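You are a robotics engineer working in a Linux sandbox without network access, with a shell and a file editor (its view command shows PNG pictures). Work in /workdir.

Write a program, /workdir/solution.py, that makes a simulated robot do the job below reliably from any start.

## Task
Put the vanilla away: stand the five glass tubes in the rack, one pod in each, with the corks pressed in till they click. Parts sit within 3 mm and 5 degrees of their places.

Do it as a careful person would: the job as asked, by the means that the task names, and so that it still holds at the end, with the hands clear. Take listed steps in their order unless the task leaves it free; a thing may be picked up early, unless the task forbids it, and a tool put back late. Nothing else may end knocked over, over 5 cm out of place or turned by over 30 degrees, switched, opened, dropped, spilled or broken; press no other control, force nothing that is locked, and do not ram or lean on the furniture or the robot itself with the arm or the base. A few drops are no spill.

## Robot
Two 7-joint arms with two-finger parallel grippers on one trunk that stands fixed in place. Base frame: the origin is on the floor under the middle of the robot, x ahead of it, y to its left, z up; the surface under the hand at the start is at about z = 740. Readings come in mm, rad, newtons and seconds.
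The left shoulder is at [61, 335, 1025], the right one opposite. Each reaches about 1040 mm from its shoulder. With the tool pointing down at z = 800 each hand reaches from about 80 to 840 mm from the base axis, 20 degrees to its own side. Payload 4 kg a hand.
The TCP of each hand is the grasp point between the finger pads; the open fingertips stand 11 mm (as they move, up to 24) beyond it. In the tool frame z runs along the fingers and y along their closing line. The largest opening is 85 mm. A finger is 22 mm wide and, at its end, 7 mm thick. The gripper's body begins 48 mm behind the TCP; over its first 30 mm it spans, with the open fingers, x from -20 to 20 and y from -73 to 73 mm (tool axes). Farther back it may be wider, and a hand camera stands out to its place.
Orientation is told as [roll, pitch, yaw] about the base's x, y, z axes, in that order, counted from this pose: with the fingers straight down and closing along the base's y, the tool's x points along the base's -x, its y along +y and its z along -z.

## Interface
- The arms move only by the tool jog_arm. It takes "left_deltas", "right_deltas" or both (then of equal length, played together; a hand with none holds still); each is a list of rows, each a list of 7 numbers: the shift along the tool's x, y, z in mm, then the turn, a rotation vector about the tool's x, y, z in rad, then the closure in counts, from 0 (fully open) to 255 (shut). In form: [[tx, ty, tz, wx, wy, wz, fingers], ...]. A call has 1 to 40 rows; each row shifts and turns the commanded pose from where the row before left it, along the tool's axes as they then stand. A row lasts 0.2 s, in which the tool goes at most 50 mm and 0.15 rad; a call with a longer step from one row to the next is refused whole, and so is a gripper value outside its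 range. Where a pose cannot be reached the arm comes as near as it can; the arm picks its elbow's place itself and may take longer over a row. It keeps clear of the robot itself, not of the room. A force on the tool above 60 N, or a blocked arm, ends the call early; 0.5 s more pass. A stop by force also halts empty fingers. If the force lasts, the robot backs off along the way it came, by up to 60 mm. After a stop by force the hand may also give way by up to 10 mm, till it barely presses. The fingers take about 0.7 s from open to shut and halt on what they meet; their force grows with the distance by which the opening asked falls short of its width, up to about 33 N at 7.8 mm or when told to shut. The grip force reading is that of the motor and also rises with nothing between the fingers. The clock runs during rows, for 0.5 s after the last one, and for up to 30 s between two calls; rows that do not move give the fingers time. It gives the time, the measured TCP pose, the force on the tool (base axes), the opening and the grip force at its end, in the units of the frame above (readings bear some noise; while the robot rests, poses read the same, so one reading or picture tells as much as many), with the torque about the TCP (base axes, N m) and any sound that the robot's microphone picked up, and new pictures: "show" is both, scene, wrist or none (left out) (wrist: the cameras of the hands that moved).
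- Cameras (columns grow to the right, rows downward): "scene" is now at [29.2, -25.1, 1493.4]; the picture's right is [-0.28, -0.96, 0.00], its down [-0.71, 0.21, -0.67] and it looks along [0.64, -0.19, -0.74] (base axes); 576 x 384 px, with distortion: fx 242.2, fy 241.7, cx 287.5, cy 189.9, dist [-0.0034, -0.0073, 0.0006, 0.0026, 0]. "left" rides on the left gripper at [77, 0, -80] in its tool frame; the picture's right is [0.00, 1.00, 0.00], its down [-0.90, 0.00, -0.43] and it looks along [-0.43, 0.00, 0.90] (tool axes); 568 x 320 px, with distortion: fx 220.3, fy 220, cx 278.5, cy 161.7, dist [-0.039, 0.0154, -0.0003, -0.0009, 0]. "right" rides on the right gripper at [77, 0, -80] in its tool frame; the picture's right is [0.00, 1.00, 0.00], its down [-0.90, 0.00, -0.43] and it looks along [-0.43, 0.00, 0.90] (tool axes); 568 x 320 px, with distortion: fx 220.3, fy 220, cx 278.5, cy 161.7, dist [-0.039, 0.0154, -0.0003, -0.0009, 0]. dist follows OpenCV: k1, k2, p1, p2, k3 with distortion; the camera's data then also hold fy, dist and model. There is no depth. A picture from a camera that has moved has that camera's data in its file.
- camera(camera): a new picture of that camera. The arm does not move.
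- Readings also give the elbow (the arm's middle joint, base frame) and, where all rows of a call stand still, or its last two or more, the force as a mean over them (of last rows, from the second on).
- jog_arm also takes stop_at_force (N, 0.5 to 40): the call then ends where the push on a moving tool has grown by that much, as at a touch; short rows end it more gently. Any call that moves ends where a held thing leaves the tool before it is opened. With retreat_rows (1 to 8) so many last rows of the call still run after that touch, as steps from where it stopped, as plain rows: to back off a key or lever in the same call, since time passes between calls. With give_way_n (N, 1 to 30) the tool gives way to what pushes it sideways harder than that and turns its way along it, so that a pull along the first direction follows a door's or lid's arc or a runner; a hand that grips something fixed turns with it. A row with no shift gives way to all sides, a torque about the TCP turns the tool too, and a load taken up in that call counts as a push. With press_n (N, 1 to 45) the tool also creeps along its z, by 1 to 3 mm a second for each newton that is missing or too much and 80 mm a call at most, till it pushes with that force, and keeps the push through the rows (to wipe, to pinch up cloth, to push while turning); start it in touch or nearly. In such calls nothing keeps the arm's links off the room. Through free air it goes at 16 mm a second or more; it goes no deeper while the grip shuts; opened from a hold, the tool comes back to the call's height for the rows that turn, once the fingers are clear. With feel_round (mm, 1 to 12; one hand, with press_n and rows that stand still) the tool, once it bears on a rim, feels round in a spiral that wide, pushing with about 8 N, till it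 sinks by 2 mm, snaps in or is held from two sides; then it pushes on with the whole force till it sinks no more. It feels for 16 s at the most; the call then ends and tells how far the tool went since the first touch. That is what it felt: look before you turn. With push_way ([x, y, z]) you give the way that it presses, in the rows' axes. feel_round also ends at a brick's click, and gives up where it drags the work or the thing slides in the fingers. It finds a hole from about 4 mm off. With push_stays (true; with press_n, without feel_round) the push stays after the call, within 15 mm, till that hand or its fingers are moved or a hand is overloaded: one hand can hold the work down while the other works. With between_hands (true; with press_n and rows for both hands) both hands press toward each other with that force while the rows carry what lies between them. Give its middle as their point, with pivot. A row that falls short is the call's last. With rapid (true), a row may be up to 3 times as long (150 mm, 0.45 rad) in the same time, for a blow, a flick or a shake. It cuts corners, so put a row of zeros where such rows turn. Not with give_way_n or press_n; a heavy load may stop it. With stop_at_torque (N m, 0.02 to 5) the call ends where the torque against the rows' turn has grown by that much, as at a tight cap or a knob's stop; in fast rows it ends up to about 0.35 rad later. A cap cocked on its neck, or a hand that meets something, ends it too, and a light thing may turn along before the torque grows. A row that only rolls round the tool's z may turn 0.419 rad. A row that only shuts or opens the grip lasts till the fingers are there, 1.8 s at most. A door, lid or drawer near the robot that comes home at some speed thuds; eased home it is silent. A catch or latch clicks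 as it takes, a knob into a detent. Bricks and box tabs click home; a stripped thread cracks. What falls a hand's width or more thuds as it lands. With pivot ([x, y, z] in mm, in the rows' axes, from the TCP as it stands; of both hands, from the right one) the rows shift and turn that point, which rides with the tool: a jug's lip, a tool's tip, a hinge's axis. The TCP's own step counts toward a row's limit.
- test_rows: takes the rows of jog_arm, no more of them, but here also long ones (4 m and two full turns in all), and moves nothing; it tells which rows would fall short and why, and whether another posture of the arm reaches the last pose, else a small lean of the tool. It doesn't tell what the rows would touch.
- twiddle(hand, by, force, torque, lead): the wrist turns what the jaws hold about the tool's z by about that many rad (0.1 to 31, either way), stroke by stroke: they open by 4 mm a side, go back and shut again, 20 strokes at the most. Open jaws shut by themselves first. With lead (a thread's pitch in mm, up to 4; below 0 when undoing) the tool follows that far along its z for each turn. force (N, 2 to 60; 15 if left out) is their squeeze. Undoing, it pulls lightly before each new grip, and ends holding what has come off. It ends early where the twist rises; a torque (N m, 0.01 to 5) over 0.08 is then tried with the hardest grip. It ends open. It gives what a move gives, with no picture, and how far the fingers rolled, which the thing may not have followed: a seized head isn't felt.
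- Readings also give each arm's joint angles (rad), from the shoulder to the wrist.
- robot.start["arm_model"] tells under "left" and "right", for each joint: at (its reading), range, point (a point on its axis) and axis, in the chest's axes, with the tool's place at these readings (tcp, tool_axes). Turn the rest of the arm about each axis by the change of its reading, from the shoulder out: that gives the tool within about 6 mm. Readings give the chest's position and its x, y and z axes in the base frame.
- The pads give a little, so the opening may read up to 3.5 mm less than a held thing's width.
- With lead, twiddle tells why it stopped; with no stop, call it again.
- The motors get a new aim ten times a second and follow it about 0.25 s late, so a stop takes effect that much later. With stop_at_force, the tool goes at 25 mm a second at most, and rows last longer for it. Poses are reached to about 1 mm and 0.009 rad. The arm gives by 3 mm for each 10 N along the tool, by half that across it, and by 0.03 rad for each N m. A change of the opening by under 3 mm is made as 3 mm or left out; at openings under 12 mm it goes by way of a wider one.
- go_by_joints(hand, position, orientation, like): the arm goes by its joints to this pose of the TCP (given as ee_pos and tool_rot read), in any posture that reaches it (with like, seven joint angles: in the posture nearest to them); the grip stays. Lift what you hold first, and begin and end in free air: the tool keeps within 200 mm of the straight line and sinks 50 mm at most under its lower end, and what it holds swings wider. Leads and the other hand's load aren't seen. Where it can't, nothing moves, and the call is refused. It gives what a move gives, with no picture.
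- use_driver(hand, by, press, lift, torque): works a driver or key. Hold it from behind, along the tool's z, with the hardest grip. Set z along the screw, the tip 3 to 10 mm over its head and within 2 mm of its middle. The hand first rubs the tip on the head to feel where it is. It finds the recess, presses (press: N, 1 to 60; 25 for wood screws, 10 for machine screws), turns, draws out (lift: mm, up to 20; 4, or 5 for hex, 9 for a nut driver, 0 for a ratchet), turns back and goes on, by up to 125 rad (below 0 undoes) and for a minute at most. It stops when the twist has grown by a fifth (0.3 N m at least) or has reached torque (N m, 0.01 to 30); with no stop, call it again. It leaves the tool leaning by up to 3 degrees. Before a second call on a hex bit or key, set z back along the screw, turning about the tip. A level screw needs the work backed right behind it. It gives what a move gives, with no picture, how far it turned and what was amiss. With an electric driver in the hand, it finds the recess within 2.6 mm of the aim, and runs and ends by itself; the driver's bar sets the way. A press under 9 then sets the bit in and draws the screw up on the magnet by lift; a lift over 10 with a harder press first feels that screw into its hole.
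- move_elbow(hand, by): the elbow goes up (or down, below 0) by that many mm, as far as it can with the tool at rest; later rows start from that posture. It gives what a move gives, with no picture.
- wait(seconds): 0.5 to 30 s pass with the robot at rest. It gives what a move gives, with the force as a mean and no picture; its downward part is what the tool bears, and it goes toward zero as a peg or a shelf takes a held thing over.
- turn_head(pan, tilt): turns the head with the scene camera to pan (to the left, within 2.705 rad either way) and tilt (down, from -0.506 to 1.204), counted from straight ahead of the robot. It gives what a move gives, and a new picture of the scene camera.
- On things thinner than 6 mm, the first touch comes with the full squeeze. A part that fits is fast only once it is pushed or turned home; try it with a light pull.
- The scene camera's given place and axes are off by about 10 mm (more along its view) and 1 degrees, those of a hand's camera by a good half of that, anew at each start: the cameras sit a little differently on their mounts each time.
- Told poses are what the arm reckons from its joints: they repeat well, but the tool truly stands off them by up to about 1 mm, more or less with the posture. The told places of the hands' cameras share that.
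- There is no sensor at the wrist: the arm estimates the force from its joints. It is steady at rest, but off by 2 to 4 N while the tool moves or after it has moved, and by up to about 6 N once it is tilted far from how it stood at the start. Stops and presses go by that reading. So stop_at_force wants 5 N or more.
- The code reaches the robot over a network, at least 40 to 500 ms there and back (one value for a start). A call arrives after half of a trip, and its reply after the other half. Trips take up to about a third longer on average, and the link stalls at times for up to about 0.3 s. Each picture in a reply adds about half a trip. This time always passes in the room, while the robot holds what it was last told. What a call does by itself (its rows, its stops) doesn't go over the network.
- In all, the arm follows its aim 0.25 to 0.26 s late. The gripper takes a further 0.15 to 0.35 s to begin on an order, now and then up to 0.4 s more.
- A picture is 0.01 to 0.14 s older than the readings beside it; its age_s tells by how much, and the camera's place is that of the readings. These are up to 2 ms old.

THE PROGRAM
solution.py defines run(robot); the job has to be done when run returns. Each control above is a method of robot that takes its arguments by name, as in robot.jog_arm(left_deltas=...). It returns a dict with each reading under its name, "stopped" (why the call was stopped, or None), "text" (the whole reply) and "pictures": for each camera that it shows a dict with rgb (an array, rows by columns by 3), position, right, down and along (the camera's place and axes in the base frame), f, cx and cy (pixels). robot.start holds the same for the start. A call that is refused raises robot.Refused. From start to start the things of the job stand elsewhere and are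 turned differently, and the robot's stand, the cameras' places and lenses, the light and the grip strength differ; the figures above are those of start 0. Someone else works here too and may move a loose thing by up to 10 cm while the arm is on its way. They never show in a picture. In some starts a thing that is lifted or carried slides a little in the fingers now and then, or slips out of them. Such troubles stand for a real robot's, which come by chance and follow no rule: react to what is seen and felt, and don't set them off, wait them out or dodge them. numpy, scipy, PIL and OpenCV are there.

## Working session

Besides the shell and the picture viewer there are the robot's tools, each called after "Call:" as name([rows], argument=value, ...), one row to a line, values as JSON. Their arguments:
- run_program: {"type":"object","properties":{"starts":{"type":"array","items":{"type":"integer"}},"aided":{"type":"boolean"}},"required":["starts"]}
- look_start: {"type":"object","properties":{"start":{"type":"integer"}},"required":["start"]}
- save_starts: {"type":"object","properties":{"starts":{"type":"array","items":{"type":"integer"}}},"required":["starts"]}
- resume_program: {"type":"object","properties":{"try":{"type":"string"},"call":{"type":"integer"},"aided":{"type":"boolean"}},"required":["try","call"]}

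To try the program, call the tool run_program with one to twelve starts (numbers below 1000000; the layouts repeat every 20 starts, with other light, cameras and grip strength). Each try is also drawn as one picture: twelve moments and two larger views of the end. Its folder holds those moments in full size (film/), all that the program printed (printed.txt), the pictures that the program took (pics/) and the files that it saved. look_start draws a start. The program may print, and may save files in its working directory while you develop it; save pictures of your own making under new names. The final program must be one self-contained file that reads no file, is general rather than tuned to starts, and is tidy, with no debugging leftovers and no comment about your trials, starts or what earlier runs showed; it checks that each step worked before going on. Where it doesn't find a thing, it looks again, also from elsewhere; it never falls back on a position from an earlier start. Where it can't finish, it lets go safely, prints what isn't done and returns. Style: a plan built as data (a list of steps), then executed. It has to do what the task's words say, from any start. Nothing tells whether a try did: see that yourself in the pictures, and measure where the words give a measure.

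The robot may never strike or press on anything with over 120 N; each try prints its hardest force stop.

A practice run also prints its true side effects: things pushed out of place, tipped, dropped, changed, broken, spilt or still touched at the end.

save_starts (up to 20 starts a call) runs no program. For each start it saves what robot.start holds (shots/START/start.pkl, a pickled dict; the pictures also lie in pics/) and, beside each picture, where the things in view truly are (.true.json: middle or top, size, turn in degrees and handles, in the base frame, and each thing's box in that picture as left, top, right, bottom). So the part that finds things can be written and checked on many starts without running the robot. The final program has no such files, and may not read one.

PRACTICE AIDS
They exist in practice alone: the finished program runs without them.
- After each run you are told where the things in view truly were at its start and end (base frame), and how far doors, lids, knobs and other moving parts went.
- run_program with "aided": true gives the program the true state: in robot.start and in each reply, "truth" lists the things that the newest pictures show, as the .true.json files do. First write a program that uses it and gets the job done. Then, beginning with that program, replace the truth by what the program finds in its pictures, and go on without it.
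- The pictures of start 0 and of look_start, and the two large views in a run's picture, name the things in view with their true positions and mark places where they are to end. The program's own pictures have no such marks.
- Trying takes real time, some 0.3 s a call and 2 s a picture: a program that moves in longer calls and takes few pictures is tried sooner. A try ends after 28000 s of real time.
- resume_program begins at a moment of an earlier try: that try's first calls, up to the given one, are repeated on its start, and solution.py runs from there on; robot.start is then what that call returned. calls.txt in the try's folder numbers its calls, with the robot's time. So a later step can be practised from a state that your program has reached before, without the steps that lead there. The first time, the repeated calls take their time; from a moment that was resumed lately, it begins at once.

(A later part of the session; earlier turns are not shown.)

```bash
cd /workdir && time ( (for n in 0 1 2 3 4 5 6 7 8 9; do timeout 250 python tools/dry.py $n 2>&1 | cut -c1-160 | head -3; done) > /tmp/d1.txt & (for n in 10 11 12 13 14 15 16 17 18 19; do timeout 250 python tools/dry.py $n 2>&1 | cut -c1-160 | head -3; done) > /tmp/d2.txt; wait ); cat /tmp/d1.txt /tmp/d2.txt
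```

```text
All five tubes are filled and corked.
0 sim 614 cpu 35 joints 35 [-7,0,1.1] tl t90 sw45 q6=-1.5 [-7,0,1.0] tl t90 sw45 q6=-1.6 [-7,0,1.0] tl t90 sw45 q6=-1.7 [-7,0,1.0] tl t90 sw45 q6=-1.7 [-7,0,1.1
All five tubes are filled and corked.
1 sim 591 cpu 32 joints 27 [-2,0,0.9] tl t90 sw45 q6=-1.7 [-2,0,0.8] tl t90 sw45 q6=-1.8 [-2,0,0.8] tl t90 sw45 q6=-1.8 [-2,0,0.9] tl t90 sw55 q6=-1.4 [-2,8,0.9
All five tubes are filled and corked.
2 sim 617 cpu 32 joints 36 [-1,0,1.2] tl t90 sw45 q6=-1.3 [-1,0,1.1] tl t90 sw45 q6=-1.2 [-1,0,1.1] tl t90 sw45 q6=-1.1 [-1,0,1.1] tl t90 sw45 q6=-0.9 [-1,0,1.2
All five tubes are filled and corked.
3 sim 635 cpu 33 joints 41 [6,0,0.9] tl t90 sw45 q6=-1.5 [6,0,0.9] tl t90 sw45 q6=-1.5 [6,0,1.0] tl t90 sw45 q6=-1.5 [6,0,1.0] tl t90 sw45 q6=-1.5 [6,0,1.1] tl 
All five tubes are filled and corked.
4 sim 645 cpu 34 joints 38 [0,0,1.1] tl t90 sw45 q6=-1.3 [0,0,1.1] tl t90 sw45 q6=-1.2 [0,0,1.0] tl t90 sw45 q6=-1.1 [0,0,1.0] tl t90 sw45 q6=-1.0 [-0,8,1.0] tl
All five tubes are filled and corked.
5 sim 617 cpu 31 joints 33 [11,0,1.2] tl t90 sw45 q6=-1.4 [11,0,1.2] tl t90 sw45 q6=-1.4 [11,0,1.2] tl t90 sw45 q6=-1.3 [11,0,1.2] tl t90 sw45 q6=-1.3 [11,0,1.3
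All five tubes are filled and corked.
6 sim 620 cpu 31 joints 35 [8,0,1.0] tl t90 sw45 q6=-1.3 [8,0,1.0] tl t90 sw45 q6=-1.3 [8,0,1.0] tl t90 sw45 q6=-1.2 [8,0,1.0] tl t90 sw45 q6=-1.2 [8,0,1.1] tl 
All five tubes are filled and corked.
7 sim 601 cpu 31 joints 31 [-4,0,1.0] tl t90 sw45 q6=-1.2 [-4,0,1.0] tl t90 sw45 q6=-1.1 [-4,0,1.0] tl t90 sw45 q6=-1.0 [-4,0,0.9] tl t90 sw45 q6=-0.8 [-4,0,1.0
All five tubes are filled and corked.
8 sim 643 cpu 32 joints 43 [1,0,0.9] tl t90 sw45 q6=-1.4 [1,0,0.9] tl t90 sw45 q6=-1.4 [1,0,0.9] tl t90 sw45 q6=-1.4 [1,0,1.0] tl t90 sw45 q6=-1.4 [1,0,1.1] tl 
All five tubes are filled and corked.
9 sim 670 cpu 34 joints 48 [-5,0,1.2] tl t90 sw45 q6=-1.6 [-5,0,1.1] tl t90 sw45 q6=-1.5 [-5,0,1.1] tl t90 sw45 q6=-1.5 [-5,0,1.1] tl t90 sw45 q6=-1.5 [-5,0,1.2
All five tubes are filled and corked.
10 sim 629 cpu 37 joints 40 [9,0,0.9] tl t90 sw45 q6=-1.7 [9,0,0.8] tl t90 sw45 q6=-1.8 [9,0,0.9] tl t90 sw45 q6=-1.8 [9,0,0.9] tl t90 sw45 q6=-1.8 [9,0,1.1] tl
All five tubes are filled and corked.
11 sim 626 cpu 34 joints 35 [-4,0,1.0] tl t90 sw45 q6=-1.6 [-4,0,0.9] tl t90 sw45 q6=-1.6 [-4,0,0.9] tl t90 sw45 q6=-1.6 [-4,0,0.9] tl t90 sw45 q6=-1.5 [-4,0,1.
All five tubes are filled and corked.
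12 sim 594 cpu 34 joints 31 [-12,0,1.0] tl t90 sw45 q6=-1.7 [-12,0,1.0] tl t90 sw45 q6=-1.7 [-12,0,1.0] tl t90 sw45 q6=-1.6 [-12,0,1.0] tl t90 sw45 q6=-1.6 [-12
All five tubes are filled and corked.
13 sim 676 cpu 35 joints 43 [7,0,1.1] tl t90 sw45 q6=-1.6 [7,0,1.0] tl t90 sw45 q6=-1.6 [7,0,1.1] tl t90 sw45 q6=-1.5 [7,0,1.1] tl t90 sw45 q6=-1.5 [7,0,1.2] tl
All five tubes are filled and corked.
14 sim 596 cpu 33 joints 30 [-6,0,1.2] tl t90 sw45 q6=-1.4 [-6,0,1.2] tl t90 sw45 q6=-1.3 [-6,0,1.1] tl t90 sw45 q6=-1.2 [-6,0,1.1] tl t90 sw45 q6=-1.1 [-6,0,1.
All five tubes are filled and corked.
15 sim 582 cpu 33 joints 29 [3,0,1.1] tl t90 sw45 q6=-1.4 [3,0,0.9] tl t90 sw45 q6=-1.5 [3,0,1.0] tl t90 sw45 q6=-1.5 [3,0,1.0] tl t90 sw45 q6=-1.6 [3,0,1.1] tl
All five tubes are filled and corked.
16 sim 622 cpu 29 joints 33 [6,0,1.2] tl t90 sw45 q6=-1.2 [6,0,1.2] tl t90 sw45 q6=-1.1 [6,0,1.2] tl t90 sw45 q6=-1.0 [6,0,1.2] tl t90 sw45 q6=-0.9 [6,0,1.3] tl
set a cork in tube 3: the cork had to be set down to be taken anew
set a cork in tube 4: the cork is not felt between the fingers
All five tubes are filled and corked.
All five tubes are filled and corked.
18 sim 620 cpu 32 joints 32 [-16,0,1.3] tl t90 sw45 q6=-1.5 [-16,0,1.2] tl t90 sw45 q6=-1.5 [-16,0,1.2] tl t90 sw45 q6=-1.4 [-16,0,1.1] tl t90 sw45 q6=-1.3 [-16
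All five tubes are filled and corked.
19 sim 657 cpu 37 joints 40 [-4,0,0.9] tl t90 sw45 q6=-1.6 [-4,0,0.8] tl t90 sw45 q6=-1.7 [-4,0,0.8] tl t90 sw45 q6=-1.8 [-4,0,0.8] tl t90 sw45 q6=-1.9 [-4,8,0.
real	5m44.987s
user	11m3.102s
sys	0m4.705s
```

```bash
cd /workdir && ls && cat build.sh && wc -l src/* && ls runs | tail -30
```

```text
build.sh
dev
out
pics
runs
shots
solution.py
src
src_012
src_022
src_023
src_027
src_032
src_v1
start0
tools
#!/bin/sh
# build.sh [dev]: joins the sources to solution.py; "dev" appends the logging wrapper
cd /workdir && cat src/[a-w]_*.py > solution.py && [ "$1" = dev ] && cat dev/spy.py >> solution.py
python -m pyflakes solution.py 2>/dev/null; python -c "import ast;ast.parse(open('/workdir/solution.py').read())" && wc -l /workdir/solution.py
   84 src/a_geometry.py
  189 src/b_things.py
  282 src/c_arm.py
  147 src/d_view.py
  194 src/e_find.py
  185 src/f_scene.py
  132 src/g_grasp.py
  394 src/h_job.py
 1607 total
032_start118
032_start119
032_start120
032_start121
032_start122
032_start123
033_start40
033_start41
033_start42
033_start43
033_start44
033_start45
033_start46
033_start47
033_start48
033_start49
033_start50
033_start52
034_start20
034_start21
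034_start22
034_start23
034_start24
034_start25
034_start26
034_start27
034_start28
034_start29
034_start30
034_start31
```

```bash
cd /workdir && cat src/a_geometry.py src/b_things.py src/c_arm.py
```

```text
"""Stand five glass tubes in the rack, put a vanilla pod in each, and press the corks in till they click.

The hands' cameras are first calibrated on the rack and on the finger pads. Things are then found by fitting their
outlines to the pictures' edges. Each part is looked at again from near before it is taken, and in the fingers before
it is lowered, by feel, into its place. Lengths are in mm, angles in degrees unless they are joints' or a row's.
"""
import math
import warnings
from contextlib import suppress
from dataclasses import dataclass, replace
from functools import cached_property, lru_cache
from itertools import product

import cv2
import numpy as np
from scipy.spatial import KDTree
from scipy.spatial.transform import Rotation

X, Y, UP = np.eye(3)
SIDES = ("left", "right")


class Setback(Exception):
    """A step did not work out; it may be tried again."""


class Hindered(Setback):
    """An arm does not get to a pose; another pose may do as well."""


class Lost(Setback):
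    """Something is not where it was thought to be, so the table has to be surveyed again."""


# ---------------------------------------------------------------- geometry

def unit(v):
    v = np.asarray(v, float)
    return v / np.maximum(np.linalg.norm(v, axis=-1, keepdims=True), 1e-9)


def dist(a, b):
    return float(np.linalg.norm(np.subtract(a, b)))


def heading(deg):
    return np.array([math.cos(math.radians(deg)), math.sin(math.radians(deg)), 0.0])


def azimuth(v):
    return math.degrees(math.atan2(v[1], v[0]))


def angle(a, b):
    return math.degrees(math.acos(np.clip(unit(a) @ unit(b), -1, 1)))


def spin(vector):
    """The rotation matrix of a rotation vector."""
    return cv2.Rodrigues(np.asarray(vector, float))[0]


def spin_of(matrix):
    return Rotation.from_matrix(matrix).as_rotvec()


def apart(A, B):
    """The angle in degrees between two orientations."""
    return math.degrees(np.linalg.norm(spin_of(A.T @ B)))


def turn(axis, deg):
    return spin(unit(axis) * math.radians(deg))


def at_height(p, z):
    return np.array([p[0], p[1], z], float)


def tool_axes(az, tilt=0.0, roll=0.0):
    """Fingers leaning `tilt` from straight down toward `az`; at no roll the camera is on that side."""
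    t, h = math.radians(tilt), heading(az)
    z, x = h * math.sin(t) - UP * math.cos(t), h * math.cos(t) + UP * math.sin(t)
    return np.column_stack([x, np.cross(z, x), z]) @ turn(UP, roll)


# ---------------------------------------------------------------- the things (mm)

TABLE, BOARD = 740.0, 750.0
HOLE_PITCH, RACK_TOP, MOUTH = 48.0, 88.0, 178.0
HALF_LENGTH = {"tube": 80.0, "pod": 67.0, "cork": 13.5}
RADIUS = {"tube": 11.7, "pod": 4.0, "cork": 13.3}
BOW = {"tube": 0.0, "pod": 3.4, "cork": 0.0}
FLATNESS = {"tube": 1.0, "pod": 0.6, "cork": 1.0}

# A part's outline as (place along the axis, radius), and the rings round it that show as edges.
PROFILE = {"tube": ((-80, 8.5), (-76, 11.9), (0, 12.0), (80, 12.2)),
           "pod": ((-67, 1.2), (-60, 2.2), (-50, 3.5), (-30, 4.3), (30, 4.3), (50, 3.5), (60, 2.2), (67, 1.2)),
           "cork": ((-13.5, 8.3), (-10, 9.3), (-2.5, 9.6), (-2.4, 13.3), (11, 13.3), (13.5, 12.1))}
RINGS = {"tube": ((-80, 8.5), (34, 12.4), (48.6, 12.4), (80, 12.0)),
         "pod": ((-67, 1.2), (67, 1.2)),
         "cork": ((-13.5, 8.3), (-2.4, 13.3), (13.5, 12.1))}

# A fixture's boxes as (middle, half size); its x points away from the robot. The first ones show as edges.
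BOXES = {"rack": (((0, 0, 83.5), (22, 135, 4.5)), ((0, 0, 9), (45, 135, 9)), ((0, 0, 21), (22, 135, 3)),
                  ((0, 129, 48.5), (22, 6, 30.5)), ((0, -129, 48.5), (22, 6, 30.5))),
         "table": (((0, 0, -50), (350, 600, 50)),),
         "tray": (((0, 0, 5), (104, 137, 5)),),
         "board": (((0, 0, 5), (129, 130, 5)), ((85, 0, 16), (4, 118, 6)), ((-3, 0, 16), (4, 118, 6))),
         "card": (((0, 0, 1), (0, 212, 0)), ((90, 0, 30), (90, 220, 30)), ((110, 0, 90), (70, 220, 30)),
                  ((130, 0, 190), (50, 220, 70)))}
EDGED_BOXES = {"rack": 2, "table": 1, "tray": 1, "board": 3, "card": 1}


def solid_gap(excess):
    return np.linalg.norm(np.maximum(excess, 0), axis=-1) + np.minimum(excess.max(axis=-1), 0)


def line_edge(a, b, pitch):
    """Points along a straight edge, each with its tangent."""
    n = max(1, round(dist(a, b) / pitch))
    points = a + np.outer((np.arange(n) + 0.5) / n, np.subtract(b, a))
    return np.stack([points, np.tile(unit(np.subtract(b, a)), (n, 1))], 1)


def ring_edge(centre, radius, u, v, n):
    a = np.arange(n)[:, None] * 2 * math.pi / n
    return np.stack([centre + radius * (np.cos(a) * u + np.sin(a) * v), np.cos(a) * v - np.sin(a) * u], 1)


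@lru_cache(maxsize=None)
def fixture_edges(kind):
    edges = []
    for middle, half in BOXES[kind][:EDGED_BOXES[kind]]:
        for axis, signs in product(range(3), product((1, -1), repeat=2)):
            ends = [middle + np.insert(signs, axis, end) * np.array(half, float) for end in (-1, 1)]
            edges += [line_edge(*ends, 6.0)] if half[axis] else []
    if kind == "rack":
        edges += [ring_edge([0, k * HOLE_PITCH, RACK_TOP], 14.5, *np.eye(3)[:2], 20) for k in range(-2, 3)]
    return np.vstack(edges)


@dataclass(eq=False)
class Fixture:
    """The rack, tray, board or card; `centre` is the middle of its foot, `normal` the azimuth of its x."""
    kind: str
    centre: np.ndarray
    normal: float

    def axes(self):
        return turn(UP, self.normal)

    def hole(self, k, height=RACK_TOP):
        """A point on the axis of the rack's hole k, counted from the right."""
        return self.centre + self.axes() @ [0, (k - 2) * HOLE_PITCH, height]

    def shifted(self, x):
        return Fixture(self.kind, self.centre + x[:3], self.normal + x[5])

    def toward(self, other, share):
        return self.shifted(share * np.r_[other.centre - self.centre, 0, 0, other.normal - self.normal])

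    def gap(self, points):
        local = (points - self.centre) @ self.axes()
        return np.min([solid_gap(np.abs(local - middle) - half) for middle, half in BOXES[self.kind]], 0)

    def edges(self, eye):
        return fixture_edges(self.kind) @ self.axes().T + [self.centre, np.zeros(3)]

    def face(self):
        """The height of the edges that mark it out from above."""
        middle, half = BOXES[self.kind][0]
        return self.centre[2] + middle[2] + half[2]


@dataclass(eq=False)
class Part:
    """A tube, pod or cork. `axis` points to the end that belongs on top, `side` is where a pod's ends bend to."""
    kind: str
    centre: np.ndarray
    axis: np.ndarray
    side: np.ndarray

    @classmethod
    def resting(cls, kind, centre, az=0.0, tilt=0.0):
        return cls(kind, np.array(centre, float), turn(heading(az + 90), tilt) @ UP, heading(az + 90))

    def along(self, s):
        bow = BOW[self.kind] * (np.square(s) / HALF_LENGTH[self.kind] ** 2 - 0.1)
        return self.centre + np.multiply.outer(s, self.axis) + np.multiply.outer(bow, self.side)

    @property
    def az(self):
        return azimuth(self.side) - 90

    @property
    def lying(self):
        return abs(self.axis[2]) < 0.8

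    @property
    def askew(self):
        """Whether a loose part is up on the mouth of a tube."""
        return self.centre[2] > TABLE + MOUTH

    @property
    def foot(self):
        return self.along(-HALF_LENGTH[self.kind])

    @property
    def top(self):
        return self.along(HALF_LENGTH[self.kind])

    def from_tool(self, p, R):
        return Part(self.kind, p + R @ self.centre, R @ self.axis, R @ self.side)

    def to_tool(self, p, R):
        return self.from_tool(-R.T @ p, R.T)

    def shifted(self, x):
        """Moved by x[:3] mm and turned about its middle by x[3:] degrees."""
        R = spin(np.radians(x[3:]))
        return Part(self.kind, self.centre + x[:3], R @ self.axis, R @ self.side)

    def pivoted(self, s, R):
        """Turned by R about the place s on its axis."""
        pivot = self.along(s)
        return self.from_tool(pivot - R @ pivot, R)

    def section(self):
        """The half axes of its cross-section at radius 1."""
        return np.array([self.side, np.cross(self.axis, self.side) * FLATNESS[self.kind]])

    def gap(self, points):
        s = (points - self.centre) @ self.axis
        across = np.linalg.norm((points - self.along(s)) @ np.linalg.pinv(self.section()), axis=-1)
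        return solid_gap(np.stack([across - np.interp(s, *zip(*PROFILE[self.kind])),
                                   np.abs(s) - HALF_LENGTH[self.kind]], -1))

    def cloud(self):
        half, ring = HALF_LENGTH[self.kind], ring_edge(0, RADIUS[self.kind], *self.section(), 4)[:, 0]
        return (self.along(np.linspace(-half, half, 9))[:, None] + ring).reshape(-1, 3)

    def edges(self, eye):
        """Its two flanks as seen from the eye, and its rings."""
        half, (places, radii) = HALF_LENGTH[self.kind], zip(*PROFILE[self.kind])
        section = self.section()
        u, v = section @ (eye - self.centre) / [1, FLATNESS[self.kind] ** 2]
        facing, spread = math.atan2(v, u), math.acos(RADIUS[self.kind] / max(math.hypot(u, v), 15.0))
        s = np.linspace(1.5 - half, half - 2.5, 9 if half < 20 else 28)[:, None] + [0, 0.01]
        edges = []
        for a in (facing + spread, facing - spread):
            pair = self.along(s) + np.interp(s, places, radii)[..., None] * ([math.cos(a), math.sin(a)] @ section)
            edges.append(np.stack([pair[:, 0], unit(pair[:, 1] - pair[:, 0])], 1))
        for place, radius in RINGS[self.kind]:
            edges.append(ring_edge(self.along(place), radius, *section, max(8, 4 * math.ceil(radius / 2))))
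        return np.vstack(edges)

    def face(self):
        """The height of the edges that mark it out from above."""
        return self.centre[2] + HALF_LENGTH[self.kind] * (abs(self.axis[2]) > 0.9)


@dataclass(eq=False)
class Limb:
    """A rod with round ends that stands for a piece of an arm."""
    start: np.ndarray
    end: np.ndarray
    radius: float

    def gap(self, points):
        span = self.end - self.start
        s = np.clip((points - self.start) @ span / (span @ span), 0, 1)
        return np.linalg.norm(points - self.start - s[..., None] * span, axis=-1) - self.radius


# ---------------------------------------------------------------- the arms

TOOL_AT_REST = np.diag([-1.0, 1.0, -1.0])
MIRROR = {"left": np.eye(3), "right": np.diag([1.0, -1.0, 1.0])}
OUTWARD = {"left": 1, "right": -1}
SHOULDER = np.array([60.0, 330.0, 1025.0])
UPPER_ARM, FOREARM, HAND = 421.0, 314.0, 310.0
REACH = (275.0, 722.0)
JOINT_LIMITS = np.array([2.9, 2.1, 2.9, 2.45, 2.7, 1.92, 2.8])
FULL_OPENING, FINGERTIP, PINCH = 85.0, 23.5, 14.0
TOUCH, PUSH = 7.0, 9.0
SWING_HEIGHT = 1110.0


def arm_frames(side, q):
    """TCP, tool axes, elbow and wrist for these joint angles."""
    y = np.array([0.0, 1.0, 0.0])
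    R = spin(-q[0] * UP) @ spin(q[1] * y) @ spin(q[2] * UP)
    elbow = SHOULDER + UPPER_ARM * R[:, 2]
    R = R @ spin(q[3] * y)
    wrist = elbow + FOREARM * R[:, 2]
    R = R @ spin(q[4] * UP) @ spin(q[5] * y) @ spin((q[6] + math.pi) * UP)
    M = MIRROR[side]
    return M @ (wrist + HAND * R[:, 2]), M @ R @ M, M @ elbow, M @ wrist


def posture(side, p, R):
    """Comfortable joint angles for a pose, with the elbow up and out; None if there are none."""
    def twist(a, b, about):
        return math.atan2(np.cross(a, b) @ about, a @ b)

    M = MIRROR[side]
    p, R = M @ p, M @ R @ M
    z = R[:, 2]
    wrist = p - z * HAND
    span, line = dist(wrist, SHOULDER), unit(wrist - SHOULDER)
    if not REACH[0] - 1 <= span <= REACH[1] + 1:
        return None
    along = (UPPER_ARM ** 2 - FOREARM ** 2 + span ** 2) / (2 * span)
    up = unit(UP - line * line[2]) * math.sqrt(UPPER_ARM ** 2 - along ** 2)
    for swivel in (30, 45, 15, 60):
        elbow = SHOULDER + line * along + turn(line, -swivel) @ up
        upper, fore = unit(elbow - SHOULDER), unit(wrist - elbow)
        hinge2, hinge4 = unit(np.cross(UP, upper)), unit(np.cross(upper, fore))
        options = []
        for bend in (1, -1):
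            hinge6 = bend * unit(np.cross(fore, z))
            q = np.array([-math.atan2(upper[1], upper[0]), math.acos(upper[2]), twist(hinge2, hinge4, upper),
                          math.acos(upper @ fore), twist(hinge4, hinge6, fore),
                          bend * math.radians(angle(fore, z)), twist(hinge6, -R[:, 1], z)])
            if np.all(np.abs(q) < JOINT_LIMITS):
                options.append(q)
        if options:
            return min(options, key=lambda q: 2 * q[4] ** 2 + q[6] ** 2)
    return None


def within_reach(side, p, R):
    """The place p, moved level toward or away from the shoulder as far as the arm's reach asks."""
    offset = p - R[:, 2] * HAND - MIRROR[side] @ SHOULDER
    level = np.linalg.norm(offset[:2])
    limits = np.sqrt(np.maximum(np.square(REACH) - offset[2] ** 2, 0))
    return p + at_height(offset, 0) * (np.clip(level, *limits) / level - 1)


def aloft(side, p, R):
    """The pose, raised to where the hand can swing freely."""
    return within_reach(side, at_height(p, SWING_HEIGHT), R), R


def shift_joints(side, q, p):
    """Joint angles like q that put the TCP at p; only shoulder and elbow change."""
    q = q.copy()
    for _ in range(15):
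        here = arm_frames(side, q)[0]
        if dist(here, p) < 1:
            break
        J = np.column_stack([arm_frames(side, q + 1e-3 * step)[0] - here for step in np.eye(7)[:4]]) * 1e3
        q[:4] += np.clip(np.linalg.solve(J.T @ J + 2000 * np.eye(4), J.T @ (p - here)), -0.2, 0.2)
    return q


def straight(start, end, step):
    """Poses along a straight move, without the first."""
    (p0, R0), (p1, R1) = start, end
    w = spin_of(R0.T @ R1)
    n = max(1, math.ceil(max(dist(p0, p1) / step, np.linalg.norm(w) / 0.13)))
    return [(p0 + (p1 - p0) * i / n, R0 @ spin(w * i / n)) for i in range(1, n + 1)]


def evenly(side, corners):
    """Rows of even length through a list of poses, without the first, bent where the arm's reach asks for it."""
    fine = [pose for leg in zip(corners, corners[1:]) for pose in straight(*leg, 25.0)]
    corners = corners[:1] + [(within_reach(side, p, R), R) for p, R in fine]
    legs = list(zip(corners, corners[1:]))
    cost = np.cumsum([0] + [max(dist(a[0], b[0]) / 45, np.linalg.norm(spin_of(a[1].T @ b[1])) / 0.13, 1e-6)
                            for a, b in legs])
    poses = []
    for s in np.linspace(0, cost[-1], math.ceil(cost[-1]) + 1)[1:]:
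        i = min(int(np.searchsorted(cost, s)), len(legs)) - 1
        ((p0, R0), (p1, R1)), t = legs[i], (s - cost[i]) / (cost[i + 1] - cost[i])
        poses.append((p0 + (p1 - p0) * t, R0 @ spin(spin_of(R0.T @ R1) * t)))
    return poses


@lru_cache(maxsize=None)
def hand_cloud(opening):
    """Points on the surface of a hand with its camera, in the tool frame."""
    def block(x, y, z, pitch=11.0):
        grids = [np.linspace(a, b, 1 + math.ceil(abs(b - a) / pitch)) for a, b in (x, y, z)]
        points = np.stack(np.meshgrid(*grids), -1).reshape(-1, 3)
        return points[((points == points.min(0)) | (points == points.max(0))).any(1)]

    w = opening / 2
    link = np.linspace([0, w + 31, -25], [0, 62 + w / 6, -72], 6)
    finger = np.vstack([block((-11, 11), (w, w + 7), (12, FINGERTIP)), block((-11, 11), (w, w + 11), (-15, 12)),
                        block((-14, 14), (w, w + 31), (-35, -20), 14), link + [8, 0, 0], link - [8, 0, 0]])
    wrist = [heading(a) * (38 if z > -140 else 46) + UP * z for a in range(0, 360, 24) for z in range(-310, -90, 21)]
    return np.vstack([finger, finger * [1, -1, 1], block((-20, 20), (-42, 42), (-100, -48), 16), wrist,
                      block((62, 100), (-18, 18), (-122, -86), 14), block((45, 87), (-48, 48), (-178, -148), 16),
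                      block((-57, -35), (-20, 20), (-127, -86), 14)])


def clearances(poses, cloud, obstacles):
    """For each pose, the least gap between a cloud of points that rides with it and the obstacles."""
    points = np.array([p + cloud @ R.T for p, R in poses]).reshape(-1, len(cloud), 3)
    return np.min([np.full(len(poses), math.inf)] + [thing.gap(points).min(-1) for thing in obstacles], 0)


def clearance(poses, cloud, obstacles):
    return clearances(poses, cloud, obstacles).min(initial=math.inf)


class Arm:
    """One arm. It keeps track of the commanded pose, which the rows of jog_arm build on."""

    def __init__(self, robot, side):
        self.robot, self.side, self.reply = robot, side, robot.start
        self.aim, self.opening = self.pose(), FULL_OPENING
        self.held, self.mount, self.heard = None, np.zeros(6), ""

    def read(self, name):
        return np.array(self.reply[f"{self.side}_{name}"], float)

    def pose(self):
        return self.read("ee_pos"), Rotation.from_euler("xyz", self.read("tool_rot")).as_matrix() @ TOOL_AT_REST

    def is_at(self, p, R, mm, degrees):
        return dist(self.pose()[0], p) < mm and apart(self.pose()[1], R) < degrees

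    def cloud(self, opening=None):
        if self.held is None:
            return hand_cloud(round(self.opening if opening is None else opening))
        return np.vstack([hand_cloud(round(2 * RADIUS[self.held.kind])), self.held.cloud()])

    def limbs(self):
        p, R = self.pose()
        wrist = p - R[:, 2] * HAND
        spread = R[:, 1] * max(28.0, float(self.read("width")) / 2)
        limbs = [Limb(self.read("elbow"), wrist, 52), Limb(wrist, p - R[:, 2] * 110, 48),
                 Limb(p + R @ [-35, 0, -105], p + R @ [78, 0, -105], 30),
                 Limb(p + R @ [65, -28, -163], p + R @ [65, 28, -163], 28),
                 Limb(p - R[:, 2] * 60 + spread, p - R[:, 2] * 60 - spread, 40),
                 Limb(p - R[:, 2] * 60, p + R[:, 2] * 5, 24)]
        return limbs + ([self.held.from_tool(p, R)] if self.held else [])

    def take_reply(self, reply, aim=None):
        """Note where a move to `aim`, or one that found its own way, has left the arm. Tells if it ended at a touch."""
        self.reply, stopped = reply, reply["stopped"] or ""
        self.heard += str(reply.get("heard") or "")
        touched = aim is not None and "row's line" in stopped
        if touched:
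            way = unit(aim[0] - self.aim[0])
            self.aim = self.aim[0] + way * (way @ (self.pose()[0] - self.aim[0])), aim[1]
        else:
            self.aim = aim if aim is not None and not stopped and self.is_at(*aim, 3, 1.5) else self.pose()
        if self.held and self.read("width") < RADIUS[self.held.kind] / 2:
            kind, self.held = self.held.kind, None
            raise Lost(f"the {kind} slipped out of the {self.side} hand")
        if stopped and aim is not None and not touched:
            raise Lost(stopped)
        return touched

    def jog(self, steps, **options):
        closure = round(255 * (1 - self.opening / FULL_OPENING))
        return self.robot.jog_arm(**{f"{self.side}_deltas": [[*step, closure] for step in steps]}, **options)

    def follow(self, poses, rows=40, **options):
        """Go through the poses, so many a call, till the arm falls short, winds up or meets a touch it looks for."""
        while poses:
            poses = straight(self.aim, poses[0], 48.0) + poses[1:]
            chunk, poses = poses[:rows], poses[rows:]
            steps = [np.r_[R0.T @ (p1 - p0), spin_of(R0.T @ R1)].tolist()
                     for (p0, R0), (p1, R1) in zip([self.aim, *chunk], chunk)]
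            touched = self.take_reply(self.jog(steps, **options), chunk[-1])
            if touched or not self.is_at(*chunk[-1], 12, 5) or self.is_wound_up():
                break

    def by_joints(self, p, R, q):
        """Take the posture q at this pose, or a little higher if the robot finds no way there."""
        with warnings.catch_warnings():
            warnings.simplefilter("ignore")  # a level tool has no unique roll and yaw
            angles = Rotation.from_matrix(R @ TOOL_AT_REST).as_euler("xyz").tolist()
        for place in (p + UP * z for z in (0, 7, 14, 21, 28)):
            with suppress(self.robot.Refused):
                reply = self.robot.go_by_joints(hand=self.side, position=place.tolist(), orientation=angles,
                                                like=q.tolist())
                self.take_reply(reply, (place, R))
                break

    def shift(self, offset):
        self.follow(straight(self.aim, (self.aim[0] + offset, self.aim[1]), 30.0))

    def steer(self, p, R):
        """Go to a pose nearby, and make up for what the arm misses it by."""
        for _ in range(4):
            self.follow(straight(self.aim, (p, R), 20.0) + [(p, R)])
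            if self.is_at(p, R, 0.8, 0.6) or not self.is_at(p, R, 12, 5):
                break
            self.aim = self.pose()
        if not self.is_at(p, R, 2.5, 2):
            raise Setback(f"the {self.side} arm does not reach its pose")

    def feel_down(self, drop, step=8.0):
        """Go down till a touch, by `drop` at the most. Tells how much of that was left."""
        bottom = self.pose()[0][2] - drop
        self.follow(straight(self.aim, (self.aim[0] - UP * drop, self.aim[1]), step), stop_at_force=TOUCH)
        return self.pose()[0][2] - bottom

    def push_down(self, rows, **options):
        """Push down lightly for so many rows. Tells how far the hand sank."""
        p, R = self.pose()
        self.take_reply(self.jog([[0] * 6] * rows, press_n=PUSH, push_way=(R.T @ -UP).tolist(), **options))
        return p[2] - self.pose()[0][2]

    def grip(self, opening):
        self.opening = opening
        self.follow([self.aim])
        return float(self.read("width"))

    def look(self):
        self.follow([self.aim])
        picture = self.robot.camera(camera=self.side)["pictures"][self.side]
        return View(picture, self.side, self.pose(), float(self.read("width")), self.mount)

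    def stages(self, p, R, q):
        """Stages (place, axes, joint angles) by which the joints turn evenly to q while the TCP goes straight to p."""
        p0, q0 = self.aim[0], self.read("joint angles")
        shares = np.linspace(0, 1, 1 + math.ceil(np.abs(q - q0).max() / 0.6))[1:-1]
        stages = [shift_joints(self.side, q0 + (q - q0) * t, p0 + (p - p0) * t) for t in shares]
        return [(*arm_frames(self.side, stage)[:2], stage) for stage in stages] + [(p, R, q)]

    def is_wound_up(self):
        """Whether the elbow is low, or the forearm so twisted that more of it would bring the elbow down."""
        joints = self.read("joint angles")
        return joints[1] > 1.5 or abs(joints[4]) > 2.2

    def is_awkward(self, p, R, droop):
        """Whether the arm has missed this pose, or holds it with the elbow far from a comfortable place."""
        joints, q = self.read("joint angles"), posture(self.side, p, R)
        return not (self.is_at(p, R, 12, 5) and 0 < joints[1] < q[1] + droop and abs(joints[2] - q[2]) < 2 * droop)

    def sweep(self, p, R, height):
        """A way to the pose that rises to `height`, crosses while the wrist's joints turn evenly, and sinks."""
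        (p0, R0), side = self.aim, self.side
        start = (within_reach(side, at_height(p0, max(p0[2], height)), R0), R0)
        end = (within_reach(side, at_height(p, max(p[2], height)), R), R)
        q0, q1 = shift_joints(side, self.read("joint angles"), start[0]), posture(side, *end)
        if q1 is None:
            return None
        corners = [start]
        if apart(R0, R) > 40 or np.abs(q1 - q0)[4:].max() > 1.5:
            w0, w1 = (spin_of(arm_frames(side, q)[1].T @ axes) for q, axes in ((q0, R0), (q1, R)))
            for t in np.linspace(0, 1, 9)[1:-1]:
                place = start[0] + (end[0] - start[0]) * t
                axes = arm_frames(side, shift_joints(side, q0 + (q1 - q0) * t, place))[1]
                corners.append((place, axes @ spin(w0 + (w1 - w0) * t)))
        rise = evenly(side, [self.aim, start]) if dist(p0, start[0]) > 1 else []
        sink = evenly(side, [end, (p, R)]) if dist(p, end[0]) > 1 else []
        return rise, evenly(side, [*corners, end]), sink
```

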